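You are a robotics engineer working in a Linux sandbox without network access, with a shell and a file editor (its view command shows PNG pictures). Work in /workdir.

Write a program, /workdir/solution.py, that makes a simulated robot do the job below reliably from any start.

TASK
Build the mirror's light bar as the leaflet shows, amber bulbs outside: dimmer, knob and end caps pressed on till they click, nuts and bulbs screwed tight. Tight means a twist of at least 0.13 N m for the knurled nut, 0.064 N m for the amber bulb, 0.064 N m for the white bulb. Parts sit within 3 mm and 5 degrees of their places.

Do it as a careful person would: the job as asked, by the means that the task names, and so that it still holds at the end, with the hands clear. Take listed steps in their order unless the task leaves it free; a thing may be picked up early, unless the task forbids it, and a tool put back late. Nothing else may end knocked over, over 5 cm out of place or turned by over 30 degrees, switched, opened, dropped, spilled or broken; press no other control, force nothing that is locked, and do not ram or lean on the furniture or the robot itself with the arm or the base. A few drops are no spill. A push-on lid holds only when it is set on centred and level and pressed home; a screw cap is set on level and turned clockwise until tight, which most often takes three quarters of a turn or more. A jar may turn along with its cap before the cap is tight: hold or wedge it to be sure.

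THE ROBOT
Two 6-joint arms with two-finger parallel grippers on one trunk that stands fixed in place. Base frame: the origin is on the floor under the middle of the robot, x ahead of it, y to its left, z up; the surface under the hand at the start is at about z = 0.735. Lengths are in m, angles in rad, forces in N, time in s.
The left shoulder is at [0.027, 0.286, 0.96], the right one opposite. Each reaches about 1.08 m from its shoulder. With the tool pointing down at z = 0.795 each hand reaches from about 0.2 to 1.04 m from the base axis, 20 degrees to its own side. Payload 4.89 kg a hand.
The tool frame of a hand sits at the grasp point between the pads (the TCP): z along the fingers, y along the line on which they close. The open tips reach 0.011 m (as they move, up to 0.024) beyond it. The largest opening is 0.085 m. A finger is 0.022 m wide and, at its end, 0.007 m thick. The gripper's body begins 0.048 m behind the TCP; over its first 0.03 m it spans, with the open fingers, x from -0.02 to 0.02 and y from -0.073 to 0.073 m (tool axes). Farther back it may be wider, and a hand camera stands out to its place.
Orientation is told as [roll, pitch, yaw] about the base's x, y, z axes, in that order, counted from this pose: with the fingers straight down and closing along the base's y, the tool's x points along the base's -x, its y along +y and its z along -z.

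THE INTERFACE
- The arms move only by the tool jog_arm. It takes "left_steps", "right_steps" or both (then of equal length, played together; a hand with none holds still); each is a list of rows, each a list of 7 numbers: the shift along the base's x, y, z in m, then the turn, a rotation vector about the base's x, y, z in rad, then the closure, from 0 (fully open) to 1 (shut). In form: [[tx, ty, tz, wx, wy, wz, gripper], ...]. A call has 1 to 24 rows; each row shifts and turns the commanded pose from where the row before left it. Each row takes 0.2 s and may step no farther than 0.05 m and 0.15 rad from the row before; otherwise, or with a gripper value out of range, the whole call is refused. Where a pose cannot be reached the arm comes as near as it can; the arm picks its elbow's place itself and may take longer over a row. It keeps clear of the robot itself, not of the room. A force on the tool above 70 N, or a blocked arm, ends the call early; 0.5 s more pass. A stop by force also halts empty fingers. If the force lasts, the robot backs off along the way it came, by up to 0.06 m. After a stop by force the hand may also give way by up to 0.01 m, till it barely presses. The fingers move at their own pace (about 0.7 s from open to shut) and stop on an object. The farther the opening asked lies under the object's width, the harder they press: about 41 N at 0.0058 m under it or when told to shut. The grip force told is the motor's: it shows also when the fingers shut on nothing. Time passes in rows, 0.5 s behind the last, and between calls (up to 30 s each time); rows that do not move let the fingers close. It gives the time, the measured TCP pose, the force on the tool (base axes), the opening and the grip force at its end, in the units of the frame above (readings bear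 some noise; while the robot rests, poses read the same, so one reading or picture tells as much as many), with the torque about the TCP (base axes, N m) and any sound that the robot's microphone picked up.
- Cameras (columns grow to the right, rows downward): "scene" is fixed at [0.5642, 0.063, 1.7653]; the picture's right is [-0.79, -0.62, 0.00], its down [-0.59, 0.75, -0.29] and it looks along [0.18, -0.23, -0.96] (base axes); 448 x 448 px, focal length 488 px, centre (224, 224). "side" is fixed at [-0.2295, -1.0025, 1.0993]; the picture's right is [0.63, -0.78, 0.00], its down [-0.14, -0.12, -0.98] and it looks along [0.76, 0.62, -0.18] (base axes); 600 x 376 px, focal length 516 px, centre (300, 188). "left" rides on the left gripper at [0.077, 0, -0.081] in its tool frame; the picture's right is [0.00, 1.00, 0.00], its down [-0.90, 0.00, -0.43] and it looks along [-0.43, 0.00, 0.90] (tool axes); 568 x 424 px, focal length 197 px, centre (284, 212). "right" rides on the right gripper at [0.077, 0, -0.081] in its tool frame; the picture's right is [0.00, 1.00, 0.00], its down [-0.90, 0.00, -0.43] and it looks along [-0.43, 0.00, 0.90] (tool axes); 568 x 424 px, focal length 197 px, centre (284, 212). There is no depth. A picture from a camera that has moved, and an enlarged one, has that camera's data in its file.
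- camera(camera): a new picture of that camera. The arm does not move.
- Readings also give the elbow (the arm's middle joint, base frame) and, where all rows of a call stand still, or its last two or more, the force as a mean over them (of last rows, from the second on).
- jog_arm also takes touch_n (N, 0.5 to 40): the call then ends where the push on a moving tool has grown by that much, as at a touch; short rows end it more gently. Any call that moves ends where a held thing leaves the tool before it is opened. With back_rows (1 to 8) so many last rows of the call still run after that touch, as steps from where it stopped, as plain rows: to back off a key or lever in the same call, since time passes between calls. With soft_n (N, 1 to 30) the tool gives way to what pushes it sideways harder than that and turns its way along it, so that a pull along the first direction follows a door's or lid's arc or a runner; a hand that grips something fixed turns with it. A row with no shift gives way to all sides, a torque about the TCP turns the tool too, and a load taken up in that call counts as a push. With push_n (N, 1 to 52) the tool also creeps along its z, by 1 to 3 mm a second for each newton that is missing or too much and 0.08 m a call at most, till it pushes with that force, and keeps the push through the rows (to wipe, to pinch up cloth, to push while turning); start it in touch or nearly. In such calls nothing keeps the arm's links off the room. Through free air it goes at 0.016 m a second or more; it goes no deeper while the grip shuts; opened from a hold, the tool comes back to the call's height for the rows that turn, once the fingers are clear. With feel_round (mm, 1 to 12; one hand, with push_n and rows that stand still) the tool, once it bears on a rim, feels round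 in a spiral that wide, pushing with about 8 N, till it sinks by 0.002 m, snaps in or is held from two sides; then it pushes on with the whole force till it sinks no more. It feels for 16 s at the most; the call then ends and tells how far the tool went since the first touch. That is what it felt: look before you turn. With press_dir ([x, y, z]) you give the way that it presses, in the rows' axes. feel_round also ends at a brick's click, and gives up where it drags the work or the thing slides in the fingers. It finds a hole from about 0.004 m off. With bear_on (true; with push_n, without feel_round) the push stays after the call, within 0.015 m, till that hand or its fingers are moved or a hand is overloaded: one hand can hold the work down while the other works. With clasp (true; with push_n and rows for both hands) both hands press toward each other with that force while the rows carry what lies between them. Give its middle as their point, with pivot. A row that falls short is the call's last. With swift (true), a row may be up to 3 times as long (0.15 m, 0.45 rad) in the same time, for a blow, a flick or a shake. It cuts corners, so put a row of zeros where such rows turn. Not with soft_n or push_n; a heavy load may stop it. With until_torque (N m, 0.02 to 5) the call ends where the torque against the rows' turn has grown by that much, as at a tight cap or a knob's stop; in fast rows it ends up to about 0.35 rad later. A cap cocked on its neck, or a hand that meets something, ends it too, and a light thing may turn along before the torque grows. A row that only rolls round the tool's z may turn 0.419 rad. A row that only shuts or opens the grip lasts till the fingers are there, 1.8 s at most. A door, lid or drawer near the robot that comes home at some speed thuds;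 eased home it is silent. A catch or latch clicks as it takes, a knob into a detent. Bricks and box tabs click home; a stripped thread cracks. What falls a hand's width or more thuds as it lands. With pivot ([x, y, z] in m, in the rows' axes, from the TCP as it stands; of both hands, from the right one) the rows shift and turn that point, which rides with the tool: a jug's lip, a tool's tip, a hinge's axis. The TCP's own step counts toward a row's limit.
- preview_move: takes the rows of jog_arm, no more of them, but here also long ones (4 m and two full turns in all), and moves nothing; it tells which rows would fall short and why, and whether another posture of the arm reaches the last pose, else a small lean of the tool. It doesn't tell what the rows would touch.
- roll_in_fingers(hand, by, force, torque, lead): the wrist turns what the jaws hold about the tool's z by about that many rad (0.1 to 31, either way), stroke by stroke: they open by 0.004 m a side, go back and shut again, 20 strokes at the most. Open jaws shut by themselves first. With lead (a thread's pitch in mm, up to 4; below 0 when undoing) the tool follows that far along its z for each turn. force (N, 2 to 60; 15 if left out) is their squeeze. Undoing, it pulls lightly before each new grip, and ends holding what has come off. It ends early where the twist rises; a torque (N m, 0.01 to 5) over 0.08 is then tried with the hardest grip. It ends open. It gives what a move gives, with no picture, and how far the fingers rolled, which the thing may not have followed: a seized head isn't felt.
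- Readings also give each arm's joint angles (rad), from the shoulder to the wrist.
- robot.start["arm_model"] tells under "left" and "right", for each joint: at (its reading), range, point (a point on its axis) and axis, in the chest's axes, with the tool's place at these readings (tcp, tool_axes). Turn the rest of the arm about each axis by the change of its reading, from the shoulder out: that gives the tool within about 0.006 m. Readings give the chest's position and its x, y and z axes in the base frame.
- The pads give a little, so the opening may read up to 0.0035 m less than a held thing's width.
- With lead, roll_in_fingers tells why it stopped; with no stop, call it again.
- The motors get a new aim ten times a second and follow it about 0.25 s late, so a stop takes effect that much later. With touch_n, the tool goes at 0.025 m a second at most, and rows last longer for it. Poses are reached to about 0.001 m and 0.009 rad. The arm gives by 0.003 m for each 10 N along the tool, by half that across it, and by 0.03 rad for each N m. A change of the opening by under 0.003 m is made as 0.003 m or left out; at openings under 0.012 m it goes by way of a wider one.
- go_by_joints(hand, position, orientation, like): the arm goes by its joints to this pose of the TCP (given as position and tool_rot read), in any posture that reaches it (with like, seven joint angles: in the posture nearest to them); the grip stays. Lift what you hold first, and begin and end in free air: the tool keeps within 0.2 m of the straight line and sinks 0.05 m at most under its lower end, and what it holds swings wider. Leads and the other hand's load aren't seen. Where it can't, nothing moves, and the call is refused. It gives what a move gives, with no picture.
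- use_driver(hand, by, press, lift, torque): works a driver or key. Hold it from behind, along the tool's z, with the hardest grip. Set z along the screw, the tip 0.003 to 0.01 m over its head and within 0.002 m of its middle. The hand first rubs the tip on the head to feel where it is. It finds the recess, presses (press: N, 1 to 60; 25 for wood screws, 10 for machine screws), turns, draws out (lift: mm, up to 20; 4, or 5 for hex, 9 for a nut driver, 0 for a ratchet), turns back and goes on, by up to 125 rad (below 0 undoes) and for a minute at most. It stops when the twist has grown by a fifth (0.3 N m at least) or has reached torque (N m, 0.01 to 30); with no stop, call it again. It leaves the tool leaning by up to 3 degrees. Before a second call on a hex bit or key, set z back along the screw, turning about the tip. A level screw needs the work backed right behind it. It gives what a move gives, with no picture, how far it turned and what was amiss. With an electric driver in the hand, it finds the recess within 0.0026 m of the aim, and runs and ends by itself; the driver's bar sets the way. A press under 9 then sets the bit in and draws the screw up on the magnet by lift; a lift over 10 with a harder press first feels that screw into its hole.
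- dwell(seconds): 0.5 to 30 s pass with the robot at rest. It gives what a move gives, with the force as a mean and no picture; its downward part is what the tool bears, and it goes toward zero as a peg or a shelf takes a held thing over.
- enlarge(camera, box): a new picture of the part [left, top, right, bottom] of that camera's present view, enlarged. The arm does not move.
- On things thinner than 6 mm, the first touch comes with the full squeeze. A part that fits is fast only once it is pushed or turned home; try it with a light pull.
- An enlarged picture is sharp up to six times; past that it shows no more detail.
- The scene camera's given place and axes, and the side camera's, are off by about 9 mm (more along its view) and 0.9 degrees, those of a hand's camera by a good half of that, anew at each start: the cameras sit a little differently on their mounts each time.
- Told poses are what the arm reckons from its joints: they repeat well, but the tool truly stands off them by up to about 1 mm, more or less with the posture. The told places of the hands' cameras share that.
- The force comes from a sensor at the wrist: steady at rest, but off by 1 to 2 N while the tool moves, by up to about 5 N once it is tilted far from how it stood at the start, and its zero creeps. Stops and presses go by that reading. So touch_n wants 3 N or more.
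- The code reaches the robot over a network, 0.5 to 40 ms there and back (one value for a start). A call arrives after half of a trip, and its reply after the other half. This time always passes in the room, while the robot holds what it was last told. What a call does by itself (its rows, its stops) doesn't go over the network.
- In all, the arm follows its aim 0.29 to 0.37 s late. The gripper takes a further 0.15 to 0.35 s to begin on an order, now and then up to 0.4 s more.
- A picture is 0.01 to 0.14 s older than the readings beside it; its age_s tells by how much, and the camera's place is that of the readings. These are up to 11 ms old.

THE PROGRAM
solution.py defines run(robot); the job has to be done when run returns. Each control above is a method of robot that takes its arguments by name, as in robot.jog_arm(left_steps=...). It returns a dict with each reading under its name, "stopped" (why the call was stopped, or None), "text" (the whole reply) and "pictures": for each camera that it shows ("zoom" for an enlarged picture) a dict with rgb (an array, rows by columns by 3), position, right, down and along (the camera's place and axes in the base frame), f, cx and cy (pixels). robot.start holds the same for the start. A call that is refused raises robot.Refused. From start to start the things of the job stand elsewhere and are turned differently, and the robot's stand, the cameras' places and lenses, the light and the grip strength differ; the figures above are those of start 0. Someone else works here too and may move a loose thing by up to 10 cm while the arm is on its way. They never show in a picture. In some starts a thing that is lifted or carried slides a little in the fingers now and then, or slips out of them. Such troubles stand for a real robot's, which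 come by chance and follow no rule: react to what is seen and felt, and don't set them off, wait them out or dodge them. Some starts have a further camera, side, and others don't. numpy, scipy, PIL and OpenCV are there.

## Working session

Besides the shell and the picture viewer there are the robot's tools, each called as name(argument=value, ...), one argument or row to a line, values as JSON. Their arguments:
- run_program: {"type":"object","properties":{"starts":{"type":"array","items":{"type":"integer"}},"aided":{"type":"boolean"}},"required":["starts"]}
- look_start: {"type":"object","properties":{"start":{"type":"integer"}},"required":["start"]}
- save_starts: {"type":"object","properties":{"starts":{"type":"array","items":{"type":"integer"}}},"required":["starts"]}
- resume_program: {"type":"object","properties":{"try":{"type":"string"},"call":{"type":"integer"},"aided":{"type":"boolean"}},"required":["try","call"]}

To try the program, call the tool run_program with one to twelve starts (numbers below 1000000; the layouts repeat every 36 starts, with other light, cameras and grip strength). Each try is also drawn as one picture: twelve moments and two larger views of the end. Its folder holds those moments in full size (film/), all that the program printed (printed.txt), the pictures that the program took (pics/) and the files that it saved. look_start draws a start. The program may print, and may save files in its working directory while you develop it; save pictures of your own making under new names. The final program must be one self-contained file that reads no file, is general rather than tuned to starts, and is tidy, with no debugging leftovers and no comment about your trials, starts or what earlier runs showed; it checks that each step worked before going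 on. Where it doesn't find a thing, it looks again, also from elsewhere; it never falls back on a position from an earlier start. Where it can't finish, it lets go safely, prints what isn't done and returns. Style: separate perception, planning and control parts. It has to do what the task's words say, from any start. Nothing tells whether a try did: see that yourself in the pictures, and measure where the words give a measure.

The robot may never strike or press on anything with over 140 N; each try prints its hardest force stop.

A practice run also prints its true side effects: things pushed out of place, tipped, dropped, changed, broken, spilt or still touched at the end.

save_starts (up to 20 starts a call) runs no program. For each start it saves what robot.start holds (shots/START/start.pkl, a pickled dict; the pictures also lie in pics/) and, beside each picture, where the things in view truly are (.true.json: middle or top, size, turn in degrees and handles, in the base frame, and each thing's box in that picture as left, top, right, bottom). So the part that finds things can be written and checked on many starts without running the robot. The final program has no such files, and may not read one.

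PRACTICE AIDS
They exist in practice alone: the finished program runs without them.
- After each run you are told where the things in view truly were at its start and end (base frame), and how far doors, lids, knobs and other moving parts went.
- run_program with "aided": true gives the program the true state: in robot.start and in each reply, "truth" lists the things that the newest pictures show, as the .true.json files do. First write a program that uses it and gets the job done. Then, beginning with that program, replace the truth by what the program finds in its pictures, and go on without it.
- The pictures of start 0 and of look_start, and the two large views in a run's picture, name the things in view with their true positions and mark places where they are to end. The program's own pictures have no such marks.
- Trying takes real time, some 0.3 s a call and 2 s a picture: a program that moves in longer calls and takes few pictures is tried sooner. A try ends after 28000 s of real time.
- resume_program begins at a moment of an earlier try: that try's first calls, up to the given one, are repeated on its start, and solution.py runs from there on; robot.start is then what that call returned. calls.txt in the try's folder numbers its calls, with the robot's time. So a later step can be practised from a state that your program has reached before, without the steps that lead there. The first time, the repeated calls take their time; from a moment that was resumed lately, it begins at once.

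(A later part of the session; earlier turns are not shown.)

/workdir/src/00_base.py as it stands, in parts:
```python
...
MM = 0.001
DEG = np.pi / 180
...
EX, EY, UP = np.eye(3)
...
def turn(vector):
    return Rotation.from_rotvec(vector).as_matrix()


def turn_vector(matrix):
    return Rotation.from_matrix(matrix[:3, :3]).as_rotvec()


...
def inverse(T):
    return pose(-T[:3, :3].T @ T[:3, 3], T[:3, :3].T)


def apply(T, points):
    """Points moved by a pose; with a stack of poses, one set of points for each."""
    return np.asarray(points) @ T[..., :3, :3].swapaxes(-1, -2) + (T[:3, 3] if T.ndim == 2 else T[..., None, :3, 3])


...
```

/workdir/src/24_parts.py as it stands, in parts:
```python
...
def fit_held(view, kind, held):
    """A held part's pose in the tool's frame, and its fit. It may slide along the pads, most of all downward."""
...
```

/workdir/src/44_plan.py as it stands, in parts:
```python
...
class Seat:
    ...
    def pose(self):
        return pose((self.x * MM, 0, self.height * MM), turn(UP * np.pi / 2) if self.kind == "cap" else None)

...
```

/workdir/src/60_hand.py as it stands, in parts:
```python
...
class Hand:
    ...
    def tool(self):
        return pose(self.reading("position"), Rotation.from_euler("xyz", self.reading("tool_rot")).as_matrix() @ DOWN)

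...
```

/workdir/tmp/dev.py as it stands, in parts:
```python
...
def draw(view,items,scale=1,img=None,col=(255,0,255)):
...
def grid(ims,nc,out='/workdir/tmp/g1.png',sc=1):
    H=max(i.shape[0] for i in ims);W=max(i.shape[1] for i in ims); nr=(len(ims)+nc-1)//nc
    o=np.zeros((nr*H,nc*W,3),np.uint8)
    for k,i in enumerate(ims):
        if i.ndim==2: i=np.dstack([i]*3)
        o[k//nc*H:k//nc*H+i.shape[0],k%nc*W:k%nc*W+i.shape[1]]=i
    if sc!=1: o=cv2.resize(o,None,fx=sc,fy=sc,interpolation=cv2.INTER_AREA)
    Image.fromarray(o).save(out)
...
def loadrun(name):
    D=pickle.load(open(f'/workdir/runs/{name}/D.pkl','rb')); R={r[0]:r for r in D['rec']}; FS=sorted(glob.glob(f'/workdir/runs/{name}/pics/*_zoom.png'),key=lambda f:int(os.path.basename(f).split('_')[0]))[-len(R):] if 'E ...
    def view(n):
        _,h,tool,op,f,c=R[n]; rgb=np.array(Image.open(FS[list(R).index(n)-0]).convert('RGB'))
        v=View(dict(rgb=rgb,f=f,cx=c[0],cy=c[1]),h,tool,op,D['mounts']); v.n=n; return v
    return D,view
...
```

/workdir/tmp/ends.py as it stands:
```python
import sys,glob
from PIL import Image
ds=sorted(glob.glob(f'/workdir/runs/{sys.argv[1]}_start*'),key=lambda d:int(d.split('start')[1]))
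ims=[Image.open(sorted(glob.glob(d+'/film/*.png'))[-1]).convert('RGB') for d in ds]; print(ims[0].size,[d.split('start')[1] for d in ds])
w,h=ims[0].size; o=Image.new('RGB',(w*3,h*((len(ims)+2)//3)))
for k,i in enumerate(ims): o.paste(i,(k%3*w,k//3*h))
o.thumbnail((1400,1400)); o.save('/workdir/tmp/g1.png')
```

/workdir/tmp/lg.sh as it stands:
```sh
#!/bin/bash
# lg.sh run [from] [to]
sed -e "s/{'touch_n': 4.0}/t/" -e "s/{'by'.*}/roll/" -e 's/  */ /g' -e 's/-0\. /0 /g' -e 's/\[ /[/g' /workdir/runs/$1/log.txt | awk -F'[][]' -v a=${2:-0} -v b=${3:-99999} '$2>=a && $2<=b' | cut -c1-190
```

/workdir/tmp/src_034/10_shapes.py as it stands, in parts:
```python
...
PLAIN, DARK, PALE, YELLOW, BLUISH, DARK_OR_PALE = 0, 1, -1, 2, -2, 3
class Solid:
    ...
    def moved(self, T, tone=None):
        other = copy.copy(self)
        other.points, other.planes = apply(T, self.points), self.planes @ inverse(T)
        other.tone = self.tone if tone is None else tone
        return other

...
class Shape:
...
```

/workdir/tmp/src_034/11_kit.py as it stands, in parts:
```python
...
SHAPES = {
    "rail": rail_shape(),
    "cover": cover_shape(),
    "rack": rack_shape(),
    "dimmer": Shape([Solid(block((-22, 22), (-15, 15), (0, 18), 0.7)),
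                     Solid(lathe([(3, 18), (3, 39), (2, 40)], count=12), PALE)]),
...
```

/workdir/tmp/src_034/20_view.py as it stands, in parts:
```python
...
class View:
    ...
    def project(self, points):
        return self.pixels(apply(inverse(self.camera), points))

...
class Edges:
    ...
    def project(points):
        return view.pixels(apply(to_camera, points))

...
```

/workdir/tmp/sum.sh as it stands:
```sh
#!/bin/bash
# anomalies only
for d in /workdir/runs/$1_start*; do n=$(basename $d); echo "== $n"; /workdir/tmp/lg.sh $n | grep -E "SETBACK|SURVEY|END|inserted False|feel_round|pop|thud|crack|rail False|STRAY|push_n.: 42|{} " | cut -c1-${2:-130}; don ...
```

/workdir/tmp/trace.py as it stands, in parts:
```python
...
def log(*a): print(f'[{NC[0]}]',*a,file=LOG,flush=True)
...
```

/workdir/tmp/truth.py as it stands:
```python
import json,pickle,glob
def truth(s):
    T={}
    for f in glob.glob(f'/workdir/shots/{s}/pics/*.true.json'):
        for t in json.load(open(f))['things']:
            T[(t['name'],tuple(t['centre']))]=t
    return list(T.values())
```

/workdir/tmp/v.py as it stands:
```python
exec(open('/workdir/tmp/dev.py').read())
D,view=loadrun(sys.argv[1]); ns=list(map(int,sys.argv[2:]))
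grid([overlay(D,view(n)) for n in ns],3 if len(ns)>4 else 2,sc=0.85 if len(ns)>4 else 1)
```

run_program(
  starts=[88,87,53,54,55,56],
)

```text
start 88: the program ran to its end; ended at 2084 s after 665 calls; force stops 0; side effects: none; picture: runs/036_start88/film.png
truly, at the start (base frame, m): lamp rail middle [0.855, -0.06, 0.77], turned -90.0 degrees; steel cover middle [1.041, -0.092, 0.748], turned 91.0 degrees; brass rosette middle [0.667, 0.143, 0.74], turned -10.0 degrees; lamp sleeve middle [0.852, -0.333, 0.746], turned -44.0 degrees; brass rosette middle [0.719, -0.179, 0.74], turned -11.0 degrees; lamp sleeve middle [0.704, -0.4, 0.746], turned -139.0 degrees; brass rosette middle [0.776, -0.011, 0.74], turned 102.0 degrees; lamp sleeve middle [0.956, -0.365, 0.746], turned -19.0 degrees; brass rosette middle [0.675, -0.031, 0.74], turned -100.0 degrees; lamp sleeve middle [0.966, -0.205, 0.746], turned 15.0 degrees; dimmer module middle [0.705, -0.276, 0.75], turned -78.0 degrees; knurled nut middle [0.791, -0.188, 0.743], turned 8.0 degrees; end cap middle [0.663, 0.273, 0.743], turned -162.0 degrees; knurled nut middle [0.775, -0.315, 0.743], turned 97.0 degrees; end cap middle [0.926, -0.284, 0.743], turned 7.0 degrees; dimmer knob middle [0.948, -0.076, 0.743], turned 165.0 degrees
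truly, at the end (base frame, m): lamp rail middle [0.854, -0.059, 0.77], turned -90.0 degrees; steel cover middle [0.854, -0.059, 0.763], turned 90.0 degrees; brass rosette middle [0.854, 0.084, 0.781], turned 81.0 degrees; lamp sleeve middle [0.854, -0.011, 0.797], turned -11.0 degrees; brass rosette middle [0.855, -0.201, 0.781], turned -118.0 degrees; lamp sleeve middle [0.854, -0.201, 0.797], turned 163.0 degrees; brass rosette middle [0.854, -0.011, 0.781], turned -137.0 degrees; lamp sleeve middle [0.855, -0.105, 0.797], turned 28.0 degrees; brass rosette middle [0.854, -0.106, 0.781], turned 109.0 degrees; lamp sleeve middle [0.854, 0.084, 0.797], turned -49.0 degrees; dimmer module middle [0.854, -0.059, 0.77], turned -90.0 degrees; knurled nut middle [0.854, 0.036, 0.784], turned -71.0 degrees; end cap middle [0.854, 0.139, 0.764], turned 90.0 degrees; knurled nut middle [0.854, -0.154, 0.784], turned 101.0 degrees; end cap middle [0.854, -0.256, 0.764], turned -89.0 degrees; dimmer knob middle [0.854, -0.059, 0.787], turned -107.0 degrees
Setback: the nut is not between the fingers.
The light bar is built.

start 87: the program ran to its end; ended at 1971 s after 657 calls; force stops 0; side effects: none; picture: runs/036_start87/film.png
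truly, at the start (base frame, m): lamp rail middle [0.85, -0.168, 0.77], turned -91.0 degrees; steel cover middle [1.011, -0.171, 0.748], turned -95.0 degrees; brass rosette middle [0.665, 0.197, 0.74], turned 88.0 degrees; lamp sleeve middle [0.722, -0.288, 0.746], turned 29.0 degrees; brass rosette middle [0.726, -0.024, 0.74], turned -151.0 degrees; lamp sleeve middle [0.76, -0.419, 0.746], turned 99.0 degrees; brass rosette middle [0.691, -0.119, 0.74], turned -84.0 degrees; lamp sleeve middle [1.005, -0.488, 0.746], turned 116.0 degrees; brass rosette middle [0.758, -0.133, 0.74], turned 81.0 degrees; lamp sleeve middle [0.864, -0.482, 0.746], turned 141.0 degrees; dimmer module middle [0.713, -0.504, 0.75], turned 171.0 degrees; knurled nut middle [0.68, -0.234, 0.743], turned -17.0 degrees; end cap middle [0.907, 0.185, 0.743], turned 91.0 degrees; knurled nut middle [0.917, -0.187, 0.743], turned 0.0 degrees; end cap middle [0.955, -0.396, 0.743], turned -88.0 degrees; dimmer knob middle [0.782, -0.288, 0.743], turned -68.0 degrees
truly, at the end (base frame, m): lamp rail middle [0.848, -0.171, 0.77], turned -92.0 degrees; steel cover middle [0.848, -0.171, 0.763], turned -92.0 degrees; brass rosette middle [0.852, -0.028, 0.781], turned 103.0 degrees; lamp sleeve middle [0.852, -0.028, 0.797], turned 13.0 degrees; brass rosette middle [0.849, -0.123, 0.781], turned -155.0 degrees; lamp sleeve middle [0.849, -0.123, 0.797], turned 55.0 degrees; brass rosette middle [0.846, -0.218, 0.781], turned -14.0 degrees; lamp sleeve middle [0.842, -0.313, 0.797], turned 124.0 degrees; brass rosette middle [0.843, -0.313, 0.781], turned -39.0 degrees; lamp sleeve middle [0.846, -0.218, 0.797], turned -131.0 degrees; dimmer module middle [0.848, -0.171, 0.77], turned 88.0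 degrees; knurled nut middle [0.844, -0.265, 0.784], turned -102.0 degrees; end cap middle [0.854, 0.027, 0.764], turned 88.0 degrees; knurled nut middle [0.851, -0.076, 0.784], turned -17.0 degrees; end cap middle [0.841, -0.368, 0.764], turned 88.0 degrees; dimmer knob middle [0.848, -0.171, 0.787], turned -128.0 degrees
Setback: the place for the dimmer is taken.
The light bar is built.

start 53: the program ran to its end; ended at 2360 s after 786 calls; force stops 0; side effects: globe bulb on the floor; picture: runs/036_start53/film.png
truly, at the start (base frame, m): lamp rail middle [0.782, -0.27, 0.77], turned -86.0 degrees; steel cover middle [0.908, -0.252, 0.748], turned -101.0 degrees; brass rosette middle [0.687, -0.038, 0.74], turned -61.0 degrees; lamp sleeve middle [0.746, -0.543, 0.746], turned 21.0 degrees; brass rosette middle [0.643, -0.228, 0.74], turned 89.0 degrees; lamp sleeve middle [0.647, -0.532, 0.746], turned -102.0 degrees; brass rosette middle [0.654, -0.145, 0.74], turned -126.0 degrees; lamp sleeve middle [0.913, -0.529, 0.746], turned 80.0 degrees; brass rosette middle [0.635, -0.359, 0.74], turned 102.0 degrees; lamp sleeve middle [0.815, -0.584, 0.746], turned 148.0 degrees; dimmer module middle [0.683, -0.459, 0.75], turned -44.0 degrees; knurled nut middle [0.6, -0.441, 0.743], turned 115.0 degrees; end cap middle [0.779, -0.024, 0.749], turned -110.0 degrees; knurled nut middle [0.598, -0.54, 0.743], turned -66.0 degrees; end cap middle [0.914, -0.598, 0.743], turned 143.0 degrees; dimmer knob middle [0.605, -0.6, 0.743], turned 47.0 degrees
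truly, at the end (base frame, m): lamp rail middle [0.785, -0.27, 0.77], turned -87.0 degrees; steel cover middle [0.786, -0.269, 0.763], turned -87.0 degrees; brass rosette middle [0.776, -0.127, 0.781], turned -73.0 degrees; lamp sleeve middle [0.787, -0.317, 0.797], turned 67.0 degrees; brass rosette middle [0.787, -0.317, 0.781], turned 46.0 degrees; lamp sleeve middle [0.782, -0.222, 0.797], turned 50.0 degrees; brass rosette middle [0.782, -0.222, 0.781], turned -155.0 degrees; lamp sleeve middle [0.776, -0.127, 0.797], turned 132.0 degrees; brass rosette middle [0.792, -0.412, 0.781], turned -135.0 degrees; lamp sleeve middle [0.793, -0.411, 0.797], turned 149.0 degrees; dimmer module middle [0.785, -0.27, 0.77], turned 93.0 degrees; knurled nut middle [0.779, -0.175, 0.784], turned 100.0 degrees; end cap middle [0.774, -0.073, 0.764], turned -87.0 degrees; knurled nut middle [0.79, -0.365, 0.784], turned 174.0 degrees; end cap middle [0.796, -0.467, 0.764], turned 93.0 degrees; dimmer knob middle [0.785, -0.27, 0.787], turned 66.0 degrees
Setback: the white bulb is not between the fingers.
Setback: no way is found to bring the white bulb at -48 mm.
Setback: something keeps the fingers from the white bulb.
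Setback: no way is found to bring the white bulb at -48 mm.
Setback: no way is found to bring the white bulb at -48 mm.
Setback: something keeps the fingers from the white bulb.
Setback: no way is found to bring the white bulb at -48 mm.
Not done: the white bulb at -48 mm.

start 54: the program ran to its end; ended at 1795 s after 539 calls; force stops 0; side effects: none; picture: runs/036_start54/film.png
truly, at the start (base frame, m): lamp rail middle [0.808, -0.101, 0.77], turned -95.0 degrees; steel cover middle [0.916, -0.154, 0.748], turned -90.0 degrees; brass rosette middle [0.708, 0.015, 0.74], turned 76.0 degrees; lamp sleeve middle [0.67, -0.354, 0.746], turned -74.0 degrees; brass rosette middle [0.655, -0.206, 0.74], turned -11.0 degrees; lamp sleeve middle [0.721, -0.233, 0.746], turned 19.0 degrees; brass rosette middle [0.718, -0.095, 0.74], turned 177.0 degrees; lamp sleeve middle [1.103, -0.446, 0.746], turned -100.0 degrees; brass rosette middle [0.631, -0.128, 0.74], turned -84.0 degrees; lamp sleeve middle [1.002, -0.364, 0.746], turned 95.0 degrees; dimmer module middle [0.789, -0.358, 0.75], turned 166.0 degrees; knurled nut middle [0.629, -0.271, 0.743], turned -108.0 degrees; end cap middle [0.946, 0.088, 0.743], turned -128.0 degrees; knurled nut middle [0.834, -0.422, 0.743], turned 40.0 degrees; end cap middle [0.7, -0.456, 0.743], turned 72.0 degrees; dimmer knob middle [0.724, -0.287, 0.743], turned -105.0 degrees
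truly, at the end (base frame, m): lamp rail middle [0.808, -0.099, 0.77], turned -95.0 degrees; steel cover middle [0.808, -0.098, 0.763], turned -94.0 degrees; brass rosette middle [0.82, 0.043, 0.781], turned 70.0 degrees; lamp sleeve middle [0.812, -0.052, 0.797], turned -79.0 degrees; brass rosette middle [0.797, -0.241, 0.781], turned -161.0 degrees; lamp sleeve middle [0.819, 0.043, 0.797], turned -1.0 degrees; brass rosette middle [0.811, -0.052, 0.781], turned -37.0 degrees; lamp sleeve middle [0.796, -0.241, 0.797], turned -165.0 degrees; brass rosette middle [0.804, -0.147, 0.781], turned 122.0 degrees; lamp sleeve middle [0.804, -0.147, 0.797], turned 176.0 degrees; dimmer module middle [0.809, -0.099, 0.77], turned 85.0 degrees; knurled nut middle [0.816, -0.005, 0.784], turned -114.0 degrees; end cap middle [0.824, 0.098, 0.764], turned 86.0 degrees; knurled nut middle [0.8, -0.194, 0.784], turned 119.0 degrees; end cap middle [0.792, -0.296, 0.764], turned -95.0 degrees; dimmer knob middle [0.809, -0.099, 0.787], turned -20.0 degrees
The light bar is built.

start 55: the program ran to its end; ended at 1645 s after 486 calls; force stops 0; side effects: none; picture: runs/036_start55/film.png
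truly, at the start (base frame, m): lamp rail middle [0.71, -0.125, 0.77], turned -86.0 degrees; steel cover middle [0.855, -0.133, 0.748], turned -87.0 degrees; brass rosette middle [0.606, 0.253, 0.74], turned 161.0 degrees; lamp sleeve middle [0.538, -0.489, 0.746], turned 146.0 degrees; brass rosette middle [0.526, -0.201, 0.74], turned -14.0 degrees; lamp sleeve middle [0.711, -0.371, 0.746], turned 16.0 degrees; brass rosette middle [0.517, 0.06, 0.74], turned 95.0 degrees; lamp sleeve middle [0.817, -0.394, 0.746], turned 102.0 degrees; brass rosette middle [0.601, -0.304, 0.74], turned -93.0 degrees; lamp sleeve middle [0.894, -0.367, 0.746], turned -179.0 degrees; dimmer module middle [0.563, -0.367, 0.75], turned 7.0 degrees; knurled nut middle [0.613, -0.241, 0.743], turned 175.0 degrees; end cap middle [0.851, 0.088, 0.749], turned -79.0 degrees; knurled nut middle [0.623, -0.388, 0.743], turned -30.0 degrees; end cap middle [0.904, -0.426, 0.743], turned 127.0 degrees; dimmer knob middle [0.692, -0.448, 0.743], turned 77.0 degrees
truly, at the end (base frame, m): lamp rail middle [0.71, -0.127, 0.77], turned -87.0 degrees; steel cover middle [0.711, -0.126, 0.763], turned -87.0 degrees; brass rosette middle [0.702, 0.016, 0.781], turned 140.0 degrees; lamp sleeve middle [0.719, -0.269, 0.797], turned 137.0 degrees; brass rosette middle [0.713, -0.174, 0.781], turned 82.0 degrees; lamp sleeve middle [0.708, -0.079, 0.797], turned -43.0 degrees; brass rosette middle [0.707, -0.079, 0.781], turned 67.0 degrees; lamp sleeve middle [0.713, -0.174, 0.797], turned 43.0 degrees; brass rosette middle [0.719, -0.269, 0.781], turned 123.0 degrees; lamp sleeve middle [0.702, 0.016, 0.797], turned 141.0 degrees; dimmer module middle [0.711, -0.127, 0.77], turned 93.0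 degrees; knurled nut middle [0.705, -0.032, 0.784], turned 61.0 degrees; end cap middle [0.699, 0.07, 0.764], turned -87.0 degrees; knurled nut middle [0.716, -0.222, 0.784], turned -127.0 degrees; end cap middle [0.722, -0.324, 0.764], turned -87.0 degrees; dimmer knob middle [0.711, -0.127, 0.787], turned 160.0 degrees
The light bar is built.

start 56: the program ran to its end; ended at 2077 s after 607 calls; force stops 0; side effects: none; picture: runs/036_start56/film.png
truly, at the start (base frame, m): lamp rail middle [0.723, -0.203, 0.77], turned -94.0 degrees; steel cover middle [0.841, -0.173, 0.748], turned -91.0 degrees; brass rosette middle [0.573, 0.062, 0.74], turned -151.0 degrees; lamp sleeve middle [0.537, -0.408, 0.746], turned -56.0 degrees; brass rosette middle [0.573, -0.267, 0.74], turned -79.0 degrees; lamp sleeve middle [0.631, -0.331, 0.746], turned -90.0 degrees; brass rosette middle [0.537, -0.177, 0.74], turned -157.0 degrees; lamp sleeve middle [0.619, -0.422, 0.746], turned -83.0 degrees; brass rosette middle [0.614, -0.145, 0.74], turned -126.0 degrees; lamp sleeve middle [0.693, -0.469, 0.746], turned -103.0 degrees; dimmer module middle [0.934, -0.514, 0.75], turned 157.0 degrees; knurled nut middle [0.535, -0.545, 0.743], turned -138.0 degrees; end cap middle [0.74, 0.211, 0.743], turned 8.0 degrees; knurled nut middle [0.503, -0.288, 0.743], turned -163.0 degrees; end cap middle [0.843, -0.42, 0.743], turned -94.0 degrees; dimmer knob middle [0.56, -0.327, 0.743], turned -151.0 degrees
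truly, at the end (base frame, m): lamp rail middle [0.725, -0.202, 0.77], turned -94.0 degrees; steel cover middle [0.725, -0.202, 0.763], turned -95.0 degrees; brass rosette middle [0.735, -0.06, 0.781], turned 180.0 degrees; lamp sleeve middle [0.728, -0.155, 0.797], turned 28.0 degrees; brass rosette middle [0.714, -0.344, 0.781], turned 13.0 degrees; lamp sleeve middle [0.735, -0.06, 0.797], turned -139.0 degrees; brass rosette middle [0.72, -0.25, 0.781], turned -85.0 degrees; lamp sleeve middle [0.721, -0.25, 0.797], turned -44.0 degrees; brass rosette middle [0.728, -0.155, 0.781], turned 5.0 degrees; lamp sleeve middle [0.714, -0.344, 0.797], turned -47.0 degrees; dimmer module middle [0.725, -0.202, 0.77], turned 86.0 degrees; knurled nut middle [0.717, -0.297, 0.784], turned 162.0 degrees; end cap middle [0.74, -0.005, 0.764], turned -94.0 degrees; knurled nut middle [0.732, -0.107, 0.784], turned 103.0 degrees; end cap middle [0.71, -0.399, 0.764], turned -94.0 degrees; dimmer knob middle [0.725, -0.202, 0.787], turned 142.0 degrees
Setback: the place for the cap is taken.
The light bar is built.
```

```bash
cd /workdir && tmp/sum.sh 036 150 | grep -v "rail False" | cut -c1-170; python3 tmp/ends.py 036
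```

```text
== 036_start53
[40] SURVEY 318s [0.7819, -0.2694] 93.8 19 19 cov:0.93 rac:0.58 sle:0.98 cap:0.94 sle:0.94 sle:0.93 sle:0.91 nut:0.87 kno:0.82 ros:0.82 nut:0.81 dim:0
[440] r {'push_n': 8, 'feel_round': 5} z 128.0 F [1.8 0.3 2.7] op 0.0441 it sank and bears again, or is held from two sides the right tool went since 
[442] r {} z 172.7 F [1.2 -0.5 0.6] op 0.0513 thud, thud, thud 
[446] SETBACK the white bulb is not between the fingers
[489] SURVEY 1052s [0.7846, -0.2685] 93.1 2 2 rac:0.88 amb:0.57 whi:0.43
[534] SETBACK no way is found to bring the white bulb at -48 mm
[576] STRAY white bulb ([0.7972, 0.3254, 0.8027], [-0.54, -0.47, 0.69], 0.61)
[576] SURVEY 1243s [0.7849, -0.2695] 93.2 1 1 rac:0.89 whi:0.61
[606] SETBACK something keeps the fingers from the white bulb
[649] STRAY white bulb None
[649] SURVEY 1440s [0.7849, -0.2696] 93.2 1 0 rac:0.93
[649] SETBACK no way is found to bring the white bulb at -48 mm
[688] STRAY white bulb ([0.8059, 0.3302, 0.791], [0.37, -0.12, -0.92], 0.64)
[688] SURVEY 1526s [0.785, -0.2696] 93.2 1 1 rac:0.90 whi:0.64
[688] SETBACK no way is found to bring the white bulb at -48 mm
[728] STRAY white bulb ([0.7964, 0.3259, 0.8029], [-0.69, -0.36, 0.63], 0.61)
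[728] SURVEY 1648s [0.7851, -0.2694] 93.2 1 1 rac:0.89 whi:0.61
[742] SETBACK something keeps the fingers from the white bulb
[785] SURVEY 1754s [0.7848, -0.2695] 93.2 1 1 rac:0.93 whi:0.40
[785] SETBACK no way is found to bring the white bulb at -48 mm
[786] END 1769s
== 036_start54
[39] SURVEY 315s [0.8083, -0.1005] 85.5 19 19 cov:0.86 rac:0.73 sle:0.98 cap:0.97 sle:0.96 sle:0.96 cap:0.91 nut:0.90 kno:0.89 sle:0.87 nut:0.85 dim:0
[186] l {} z 39.7 F [-1.1 0.1 5. ] op 0.058 pop 
[539] END 1206s
== 036_start55
[39] SURVEY 310s [0.7097, -0.1254] 93.7 19 19 cov:0.86 rac:0.78 sle:0.99 sle:0.98 cap:0.95 kno:0.94 sle:0.92 whi:0.91 nut:0.88 nut:0.87 cap:0.86 whi:0
[486] END 1162s
== 036_start56
[40] SURVEY 315s [0.7228, -0.2031] 86.2 19 19 cov:0.96 rac:0.75 sle:0.99 cap:0.96 kno:0.92 sle:0.91 sle:0.86 amb:0.86 cap:0.86 dim:0.85 amb:0.80 sle:0
[201] SETBACK the place for the cap is taken
[250] SURVEY 755s [0.7221, -0.2024] 86.1 15 15 rac:0.87 sle:0.98 cap:0.96 sle:0.96 cap:0.95 kno:0.94 amb:0.93 amb:0.86 sle:0.82 sle:0.81 ros:0.78 ros:
[607] END 1391s
== 036_start87
[40] SURVEY 294s [0.8499, -0.1692] 88.5 19 19 cov:0.86 rac:0.72 sle:0.98 cap:0.98 sle:0.96 sle:0.95 sle:0.93 kno:0.90 amb:0.88 amb:0.84 nut:0.83 nut:0
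[64] SETBACK the place for the dimmer is taken
[112] SURVEY 439s [0.8499, -0.1694] 88.5 19 19 cov:0.88 rac:0.73 sle:0.99 sle:0.96 cap:0.95 sle:0.94 sle:0.92 nut:0.90 kno:0.90 nut:0.87 amb:0.82 ros:
[657] END 1331s
== 036_start88
[39] SURVEY 315s [0.8553, -0.0592] 90.0 19 19 cov:0.84 rac:0.77 sle:0.95 sle:0.92 sle:0.92 cap:0.90 sle:0.83 dim:0.83 kno:0.81 whi:0.81 nut:0.80 ros:0
[182] r {} z 105.3 F [-0.6 -0.3 0.4] op 0.0108 the held thing left the tool stopped in row 4 (right hand)=the held thing left the tool; the commanded 
[182] SETBACK the nut is not between the fingers
[223] SURVEY 634s [0.8551, -0.0595] 89.8 16 16 rac:0.76 sle:0.90 cap:0.90 whi:0.90 sle:0.89 sle:0.85 nut:0.80 kno:0.80 ros:0.77 amb:0.76 ros:0.75 ros:
[665] END 1364s
(640, 400) ['53', '54', '55', '56', '87', '88']
```

View /workdir/tmp/g1.png

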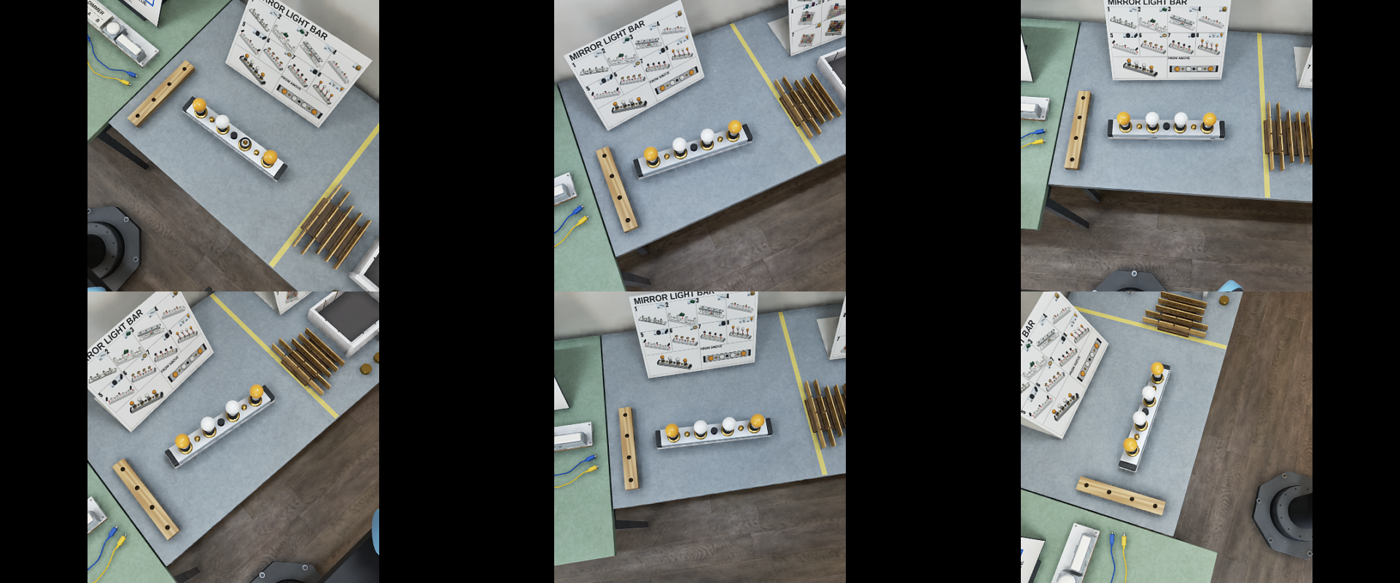

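```bash
cd /workdir && tmp/lg.sh 036_start53 418 447 | cut -c1-170; grep "^\[440\]" runs/036_start53/log.txt | cut -c1-500; echo; tmp/lg.sh 036_start87 40 76 | cut -c1-150; echo; tmp/lg.sh 036_start56 184 212 | cut -c1-150
```

```text
[418] r roll z 123.6 F [1.1 1. 0.4] op 0.0642 fingers rolled=0.506 strokes=1
[419] r roll z 124.1 F [1.2 0.9 0. ] op 0.0635 fingers rolled=0.506 strokes=1
[420] r roll z 124.4 F [1.6 0.6 0.5] op 0.065 the twist at the wrist rose to the torque asked for fingers rolled=0.14 strokes=2
[423] rail True [1.2 -0.1 0 ] 0.34 sup 0.86 n 174 [0.18 0.18]
[423] seated? [-0.8 0.1 0.7 0. 0. 0. ] 1.00
[423] MOVE 964s white bulb right at [0.569, -0.045] tilt 37,37 cost 0.8 -> the white bulb at -48 mm
[427] part white bulb [-0.8 -0.5 0. 0. 0 0.1] merit 0.62 sup 0.83
[429] r t z 28.2 F [0.5 1.9 0.6] op 0.0581 
[429] feel err [0.2 -0.4 -0.4 -0.1 0.2 -0.2]
[429] grip err [0.2 -0.4 -0.4 -0.1 0.2 -0.2]
[430] opening 0.1 force 24.2
[433] held white bulb fit [0.3 -0.6 0.4 0.4 0.4 -0.4] sup 0.72 n 107 spread [0.6 0.1 0.1 0.6 0.9 2.6]
[433] rail True [-0.5 0.3 0.1] -0.1 sup 0.82 n 243 [0.11 0.19]
[435] held white bulb fit [0.1 0 -0.1 -0.1 0.6 -0.3] sup 0.78 n 121 spread [0.5 0.1 0.2 0.3 0.8 2.5]
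[437] r t z 137.5 F [1.4 -0.1 2.9] op 0.0441 TOUCH stopped in row 3 (right hand)=the force on the tool changed by as much as was asked; the commanded pose now lies on the
[437] feel err [-0.2 0.2 14.7 -0.1 0.1 -0.1]
[438] r {'push_n': 8} z 137.1 F [0.4 1.1 7.5] op 0.0441 
[439] eased z 137.2 [1.2 0.1 3.9]
[440] r {'push_n': 8, 'feel_round': 5} z 128.0 F [1.8 0.3 2.7] op 0.0441 it sank and bears again, or is held from two sides the right tool went since the first touch=[0.0
[440] eased z 128.0 [1.8 0.3 2.7]
[440] inserted True [4.4 2.8 10.7 1.9 0.5 0 ]
[442] r {} z 172.7 F [1.2 -0.5 0.6] op 0.0513 thud, thud, thud 
[445] r t z 126.5 F [1.1 1.1 1. ] op 0.0585 
[445] feel err [0.6 0.2 -0.1 0. -0.2 0.3]
[445] grip err [0.6 0.2 -0.1 0. -0.2 0.3]
[446] SETBACK the white bulb is not between the fingers
[440]     r {'push_n': 8, 'feel_round': 5} z 128.0 F [1.8 0.3 2.7] op 0.0441  it sank and bears again, or is held from two sides the right tool went since the first touch=[0.0037, 0.0029, -0.0092] stopped in row 8 (right hand)=it sank and bears again, or is held from two sides; the commanded pose is now the measured one
[440]     eased z 128.0 [1.8 0.3 2.7]
[440]   inserted True [ 4.4  2.8 10.7  1.9  0.5 -0. ]

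[40] rail True [0. 0 0.1] -0.0 sup 0.91 n 6196 [0.03 0.05]
[40] seated? [-0.1 0.6 -0.2 -0.2 0 0 ] 0.09
[40] SURVEY 294s [0.8499, -0.1692] 88.5 19 19 cov:0.86 rac:0.72 sle:0.98 cap:0.98 sle:0.96 sle:0.95 sle:0.93 kno:0.90 amb:0.88 amb:0.84 nut:0.83 nut:0
[40] MOVE 301s dimmer right at [0.711, -0.516] tilt 0,0 cost 4.9 -> [0.68, 0.046]
[43] part dimmer [0.1 0.1 -0.1 0 0. 0.2] merit 0.57 sup 0.37
[45] r t z 31.3 F [-0.3 -0.3 0.1] op 0.0585 
[45] feel err [0. 0.1 -0.2 0.1 -0.2 -0.4]
[45] grip err [0. 0.1 -0.2 0.1 -0.2 -0.4]
[46] opening 0.0 force 22.3
[49] held dimmer fit [-0.3 -0.1 0.3 0. -0.4 0.1] sup 0.79 n 72 spread [0.6 0.3 0.7 0.5 1.1 0.4]
[51] r t z 31.2 F [0.2 -0.4 0.4] op 0.044 TOUCH stopped in row 5 (right hand)=the force on the tool changed by as much as was asked; the commanded pos
[51] feel err [-0.2 -0.3 3.8 0. 0 0.1]
[53] MOVE 320s dimmer right at [0.686, 0.04] tilt 45,45 cost 3.4 -> [0.686, 0.04]
[56] part dimmer [-0.2 -0.9 -0.1 0. 0. 0.2] merit 0.55 sup 0.29
[58] r t z 25.3 F [0.3 1.6 0.7] op 0.058 
[58] feel err [0.9 -0.1 0.2 0.2 -0.1 -0.1]
[58] grip err [0.9 -0.1 0.2 0.2 -0.1 -0.1]
[59] opening 0.0 force 22.9
[62] held dimmer fit [-0.2 0. 0.3 0.1 0.9 0 ] sup 0.58 n 69 spread [0.7 0.3 0.2 0.4 0.6 0.6]
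[64] r t z 48.3 F [0. -2.3 1.6] op 0.044 TOUCH stopped in row 2 (right hand)=the force on the tool changed by as much as was asked; the commanded pose
[64] feel err [0 0.4 26.1 0.3 -0.3 -0.2]
[64] SETBACK the place for the dimmer is taken
[68] held dimmer fit [0.4 0.3 1. 0 0.8 -0.2] sup 0.55 n 63 spread [0.3 0.3 1.2 0.5 0.8 0.4]
[70] r t z 25.5 F [-1.4 -1.7 1.1] op 0.044 TOUCH stopped in row 5 (right hand)=the force on the tool changed by as much as was asked; the commanded po
[70] feel err [0.4 0.3 4.1 -0.2 -0.1 0.2]

[185] held cap fit [-0.7 -0.3 0 0 1.4 -0.3] sup 0.76 n 66 spread [0.5 0.2 0.9 0.5 1.3 0.4]
[187] l t z 26.2 F [1.2 -0.1 1.1] op 0.028 TOUCH stopped in row 5 (left hand)=the force on the tool changed by as much as was asked; the commanded pos
[187] feel err [-0.5 -0.3 4.3 0.1 0. 0. ]
[189] MOVE 639s cap left at [0.844, 0.02] tilt 45,45 cost 6.3 -> [0.844, 0.02]
[192] part cap [0.1 -0.8 -0.1 0 0. 1. ] merit 0.57 sup 0.48
[194] l t z 24.2 F [-1.7 0.6 -1.5] op 0.072 
[194] feel err [0.6 0.1 0. -0.1 0 0.1]
[194] grip err [0.6 0.1 0. -0.1 0 0.1]
[195] opening 0.0 force 35.4
[199] held cap fit [-0.6 0 -0.1 -0.1 2.3 0. ] sup 0.89 n 86 spread [0.7 0.4 0.2 0.4 1.2 0.6]
[201] l t z 37.2 F [0.2 2.8 0.1] op 0.058 the arm was blocked (forearm on something outside) the left forearm leant on something, up to 79 N= hardest 
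[201] feel err [4.3 -3.1 17.9 0. -0.9 0 ]
[201] SETBACK the place for the cap is taken
[204] held cap fit [0.6 0 3.9 0.1 1.1 0.5] sup 0.94 n 89 spread [0.2 0.5 1.2 0.6 1.3 0.3]
[206] l t z 24.9 F [-1.2 -1.9 0.5] op 0.058 hardest press of base, trunk or arm so far=78 N stops so far=1
[206] feel err [0.8 0.2 0.5 -0.1 -0.1 0.1]
```

```bash
cd /workdir && sed -n 58,80p tmp/dev.py; grep -h "leant\|hardest" runs/0[23]*/log.txt | cut -c1-220 | head -5; grep -l "leant" runs/*/log.txt; grep "^\[201\]" runs/036_start56/log.txt | head -1 | cut -c1-600; python3 tmp/v.py 036_start53 427 433 435
```

```text
    D=pickle.load(open(f'/workdir/runs/{name}/D.pkl','rb')); R={r[0]:r for r in D['rec']}; FS=sorted(glob.glob(f'/workdir/runs/{name}/pics/*_zoom.png'),key=lambda f:int(os.path.basename(f).split('_')[0]))[-len(R):] if 'END' in open(f'/workdir/runs/{name}/log.txt').read()[-30:] else None
    def view(n):
        _,h,tool,op,f,c=R[n]; rgb=np.array(Image.open(FS[list(R).index(n)-0]).convert('RGB'))
        v=View(dict(rgb=rgb,f=f,cx=c[0],cy=c[1]),h,tool,op,D['mounts']); v.n=n; return v
    return D,view
def overlay(D,v):
    im=v.rgb.copy()
    for e in D['ev']:
        if e[1]!=v.n: continue
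        if e[0]=='rail':
            sc=Scene(); sc.rail=e[2]; sc.built=[Thing(*a) for a in e[3]]; im=draw(v,[(sc.rail_shape,sc.rail)],img=im)
        if e[0]=='held': im=draw(v,[(SHAPES[e[2]],v.tool@e[3])],img=im,col=(0,255,0))
        if e[0]=='part': im=draw(v,[(SHAPES[e[2]],e[4])],img=im,col=(0,255,255))
    cv2.putText(im,str(v.n),(3,14),0,0.5,(255,0,0),2); return im
[554]     l {'touch_n': 4.0} z 30.3 F [-2.   0.8  0.4] op 0.058   the left forearm leant on something, up to 14 N=
[258]     l {} z 61.8 F [-1.4  0.4  0. ] op 0.0724  the force on the tool passed its limit at 70 N (the readings are from after the stop) stops so far=1, the hardest at 70 N stopped in row 22 (left hand)=the force on the
[310]     l {'touch_n': 4.0} z 55.5 F [-2.5  0.6 -0.4] op 0.0724  TOUCH stops so far=1, the hardest at 70 N stopped in row 5 (left hand)=the force on the tool changed by as much as was asked; the commanded pose now lies 
[356]     l {} z 53.9 F [-2.2  0.8 -0.9] op 0.0724  the force on the tool passed its limit at 70 N (the readings are from after the stop) stops so far=2, the hardest at 70 N stopped in row 20 (left hand)=the force on the
[405]     l {'touch_n': 4.0} z 58.2 F [-3.2  1.1 -0.3] op 0.0651  TOUCH stops so far=2, the hardest at 70 N stopped in row 3 (left hand)=the force on the tool changed by as much as was asked; the commanded pose now lies 
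runs/024_start14/log.txt
runs/036_start56/log.txt
[201]     l {'touch_n': 4.0} z 37.2 F [0.2 2.8 0.1] op 0.058  the arm was blocked (forearm on something outside) the left forearm leant on something, up to 79 N= hardest press of base, trunk or arm so far=78 N stops so far=1 stopped in row 5 (left hand)=the arm was blocked (forearm on something outside); the commanded pose is now the measured one
```

View /workdir/tmp/g1.png

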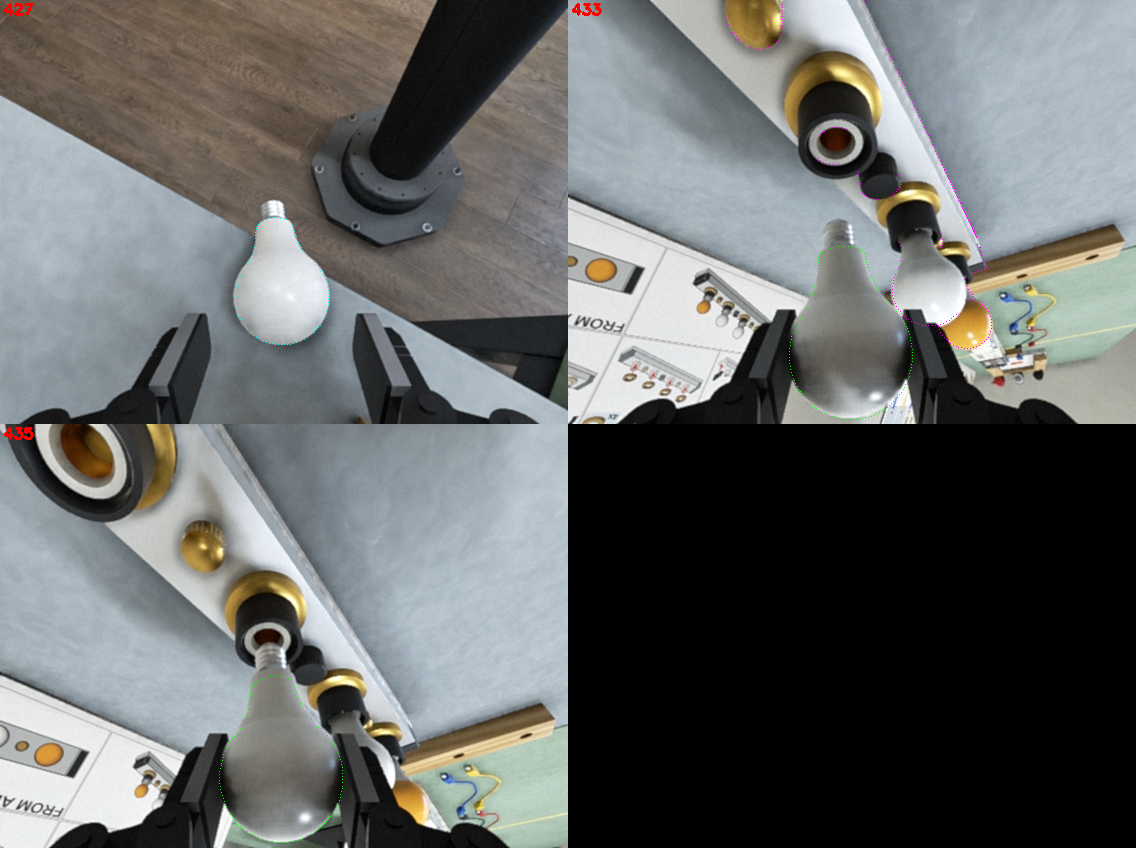

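```bash
cd /workdir && cat > tmp/e2.py <<'E'
exec(open('/workdir/tmp/dev.py').read())
run=sys.argv[1]; D,view=loadrun(run); ims=[]
for n in map(int,sys.argv[2:]):
    v=view(n); e=[e for e in D['ev'] if e[1]==n and e[0]=='held'][0]; kind,held=e[2],e[3]
    sh=Shape([s.moved(pose(),DARK) for s in SHAPES[kind].solids]); res=[]
    for a in range(-16,17,4):
        h=pose(held[:3,3],turn(EY*a*DEG)@held[:3,:3]); h2,f=fit_held(v,kind,h)
        print(n,a,(turn_vector(h2@inverse(held))/DEG).round(1),((h2-held)[:3,3]/MM).round(1),f'{f.support:.2f}',f.count); res.append((f.count,h2))
    best=max(res,key=lambda r:r[0])[1]
    im=draw(v,[(sh,v.tool@held)],scale=4,col=(0,255,0)); im=draw(v,[(sh,v.tool@best)],scale=4,img=im,col=(255,0,0))
    c=(v.project(apply(v.tool@held,np.array([0,0,-0.035])))*4).astype(int); ims.append(im[max(c[1]-260,0):c[1]+260,max(c[0]-260,0):c[0]+260])
grid(ims,2)
E
python3 tmp/e2.py 036_start53 433 435
```

```text
433 -16 [  0.3 -14.5   0.2] [ 0.7 -0.5  0.1] 0.70 105
433 -12 [ -0.2 -11.7  -0.1] [ 0.5 -0.5  0.2] 0.72 107
433 -8 [ -0.5 -10.2  -0.6] [ 0.1 -0.5  0.4] 0.67 100
433 -4 [-0.3 -3.1 -0.1] [ 0.6 -0.5  0. ] 0.65 103
433 0 [-0.  -2.  -0.6] [ 0.4 -0.5  0.2] 0.57 93
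433 4 [ 0.6  3.5 -0.8] [ 0.2 -0.5  0.3] 0.56 90
433 8 [-2.2  7.5  1.7] [ 0.4 -0.5  0.2] 0.52 89
433 12 [-2.5 12.4  2.5] [ 0.5 -0.5  0.1] 0.56 98
433 16 [-2.4 15.   2.3] [ 0.3 -0.5  0.3] 0.53 95
435 -16 [ -0.3 -16.3   0.3] [-0.  -0.  -0.1] 0.66 95
435 -12 [ 1.8 -9.6 -0.1] [ 0.4 -0.1 -0.3] 0.71 104
435 -8 [ 1.  -6.5 -0. ] [ 0.2 -0.  -0.2] 0.72 106
435 -4 [ 1.  -3.1 -0.2] [ 0.   0.  -0.1] 0.72 109
435 0 [-0.2  0.6 -0.2] [ 0.1 -0.  -0.1] 0.78 121
435 4 [-0.1  4.7 -0.3] [ 0.2 -0.  -0.2] 0.77 122
435 8 [-0.   8.5 -0. ] [ 0.2 -0.  -0.2] 0.72 116
435 12 [-0.3  9.2 -0.5] [-0.1 -0.  -0.1] 0.71 114
435 16 [-0.3 18.4  0.7] [ 0.4  0.  -0.4] 0.60 103
```

View /workdir/tmp/g1.png

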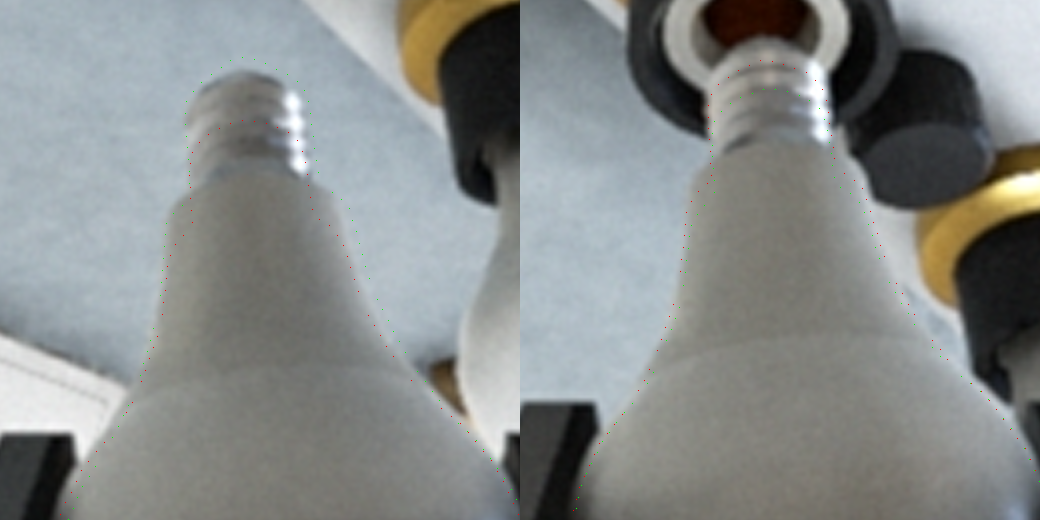

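```bash
cd /workdir && cat > tmp/e3.py <<'E'
import glob,re,collections,sys
import numpy as np
rows=[]
for f in sorted(glob.glob('runs/02[6-9]_start*/log.txt')+glob.glob('runs/0[3-9]*_start*/log.txt')):
    if len(sys.argv)>1 and not any(a in f for a in sys.argv[1:]): continue
    for blk in open(f).read().split(' MOVE ')[1:]:
        head=blk.split('\n')[0]
        if not re.search(r'-> the \w+ bulb',head) or 'inserted' not in blk: continue
        pre=blk.split('inserted')[0]; num=lambda s:np.array(re.findall(r'-?\d+\.?\d*',s),float)
        fe=num(re.findall(r'feel err (\[.*?\])',pre)[-1]); ins=num(re.search(r'inserted \w+ (\[.*?\])',blk).group(1))
        tilt=re.search(r'tilt (\d+),(\d+)',head).groups(); n=re.findall(r'\[(\d+)\]\s+inserted',blk)[0]
        sb=re.findall(r'SETBACK (.*)',blk.split('SURVEY')[0])
        rows.append((f[5:-8],n,tilt,fe[2],np.hypot(*ins[:2]),ins[2],pre.count("'push_n'"),'feel_round' in pre,blk.count('inserted'),sb))
print(len(rows),'first touch hist',np.histogram([r[3] for r in rows],[-5,1,3,5,7,9,11,13,15,20])[0],'lateral pct',np.percentile([r[4] for r in rows],[50,90,99]).round(1),'z',np.percentile([r[5] for r in rows],[1,10,50,90,99]).round(1))
print(collections.Counter(r[2][1] for r in rows))
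for r in rows:
    if r[3]>7 or r[6] or r[9] or r[4]>1.5: print(*[round(x,1) if isinstance(x,float) else x for x in r])
E
python3 tmp/e3.py
```

```text
180 first touch hist [  0   4 123  19   6   9  10   7   1] lateral pct [0.5 0.9 5.1] z [ 8.   8.8  9.6 10.8 12.7]
Counter({'37': 35, '0': 18, '49': 14, '39': 10, '38': 10, '50': 9, '74': 7, '69': 6, '12': 5, '48': 4, '66': 4, '43': 4, '40': 4, '51': 4, '67': 4, '41': 3, '64': 3, '62': 3, '68': 2, '76': 2, '59': 2, '57': 2, '54': 2, '32': 2, '71': 2, '52': 2, '63': 2, '70': 1, '33': 1, '25': 1, '65': 1, '72': 1, '42': 1, '26': 1, '35': 1, '75': 1, '56': 1, '44': 1, '31': 1, '30': 1, '2': 1, '34': 1})
026_start15 566 ('37', '37') 11.2 0.2 9.2 1 False 1 []
026_start15 593 ('37', '37') 10.4 0.4 10.3 1 False 1 []
026_start21 570 ('22', '66') 8.8 0.3 10.1 1 False 1 []
026_start21 598 ('41', '48') 14.5 5.1 10.0 2 True 1 []
026_start5 480 ('37', '37') 10.4 0.3 9.7 1 False 1 []
027_start17 434 ('22', '68') 9.8 0.4 10.2 1 False 1 []
027_start17 462 ('37', '37') 11.3 0.9 10.4 1 False 1 []
027_start18 555 ('37', '37') 8.2 1.2 13.6 0 False 1 []
027_start19 469 ('45', '33') 11.4 0.4 9.6 1 False 1 []
027_start20 507 ('37', '37') 11.1 0.6 9.6 1 False 1 []
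027_start23 486 ('30', '43') 10.9 0.4 9.7 1 False 1 []
028_start24 485 ('37', '37') 10.6 0.7 9.5 1 False 1 []
028_start24 515 ('12', '62') 7.1 0.6 12.5 0 False 1 []
028_start25 528 ('37', '37') 14.6 4.0 10.3 2 True 1 []
028_start25 559 ('30', '66') 8.9 0.2 8.5 1 False 1 []
028_start28 395 ('37', '37') 14.1 1.5 9.1 2 True 1 []
028_start28 448 ('25', '49') 5.4 0.3 10.8 0 False 1 ['no way is found to bring the amber bulb at +142 mm']
028_start29 418 ('18', '76') 3.8 0.4 9.2 0 False 1 ['no way is found to bring the amber bulb at -142 mm']
028_start29 489 ('22', '59') 11.7 0.1 9.6 2 False 1 []
031_start2 463 ('37', '42') 14.7 2.7 9.7 2 True 1 []
031_start27 498 ('45', '35') 11.9 0.7 10.0 1 False 1 []
031_start31 409 ('22', '67') 10.6 0.7 9.0 2 False 1 []
031_start31 438 ('0', '0') 20.7 7.8 12.0 2 True 1 ['the white bulb at +48 mm is not seen in its place']
031_start31 519 ('37', '38') 14.5 3.5 10.8 2 True 1 []
031_start31 567 ('37', '39') 15.2 4.9 9.6 2 True 1 []
031_start35 488 ('37', '37') 12.5 0.6 9.2 1 False 1 []
033_start3 444 ('0', '74') 11.0 0.7 8.3 1 False 1 []
033_start3 475 ('37', '37') 9.9 0.4 10.5 1 False 1 []
033_start6 534 ('37', '38') 12.0 0.4 9.7 1 False 1 []
033_start7 510 ('37', '40') 12.0 0.8 9.4 1 False 1 []
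033_start7 558 ('37', '37') 7.8 1.5 13.2 0 False 1 []
033_start8 608 ('37', '37') 5.7 2.3 11.1 0 False 1 ['the white bulb is not between the fingers']
033_start9 574 ('37', '37') 13.8 3.8 8.7 2 True 1 []
036_start53 440 ('37', '37') 14.7 5.2 10.7 2 True 1 ['the white bulb is not between the fingers']
036_start53 519 ('37', '37') 4.5 0.7 9.9 0 False 1 ['no way is found to bring the white bulb at -48 mm']
036_start88 551 ('30', '69') 9.7 0.8 8.1 2 False 1 []
036_start88 613 ('25', '49') 10.9 0.4 9.1 1 False 1 []
036_start88 646 ('22', '54') 7.2 0.3 12.6 0 False 1 []
```

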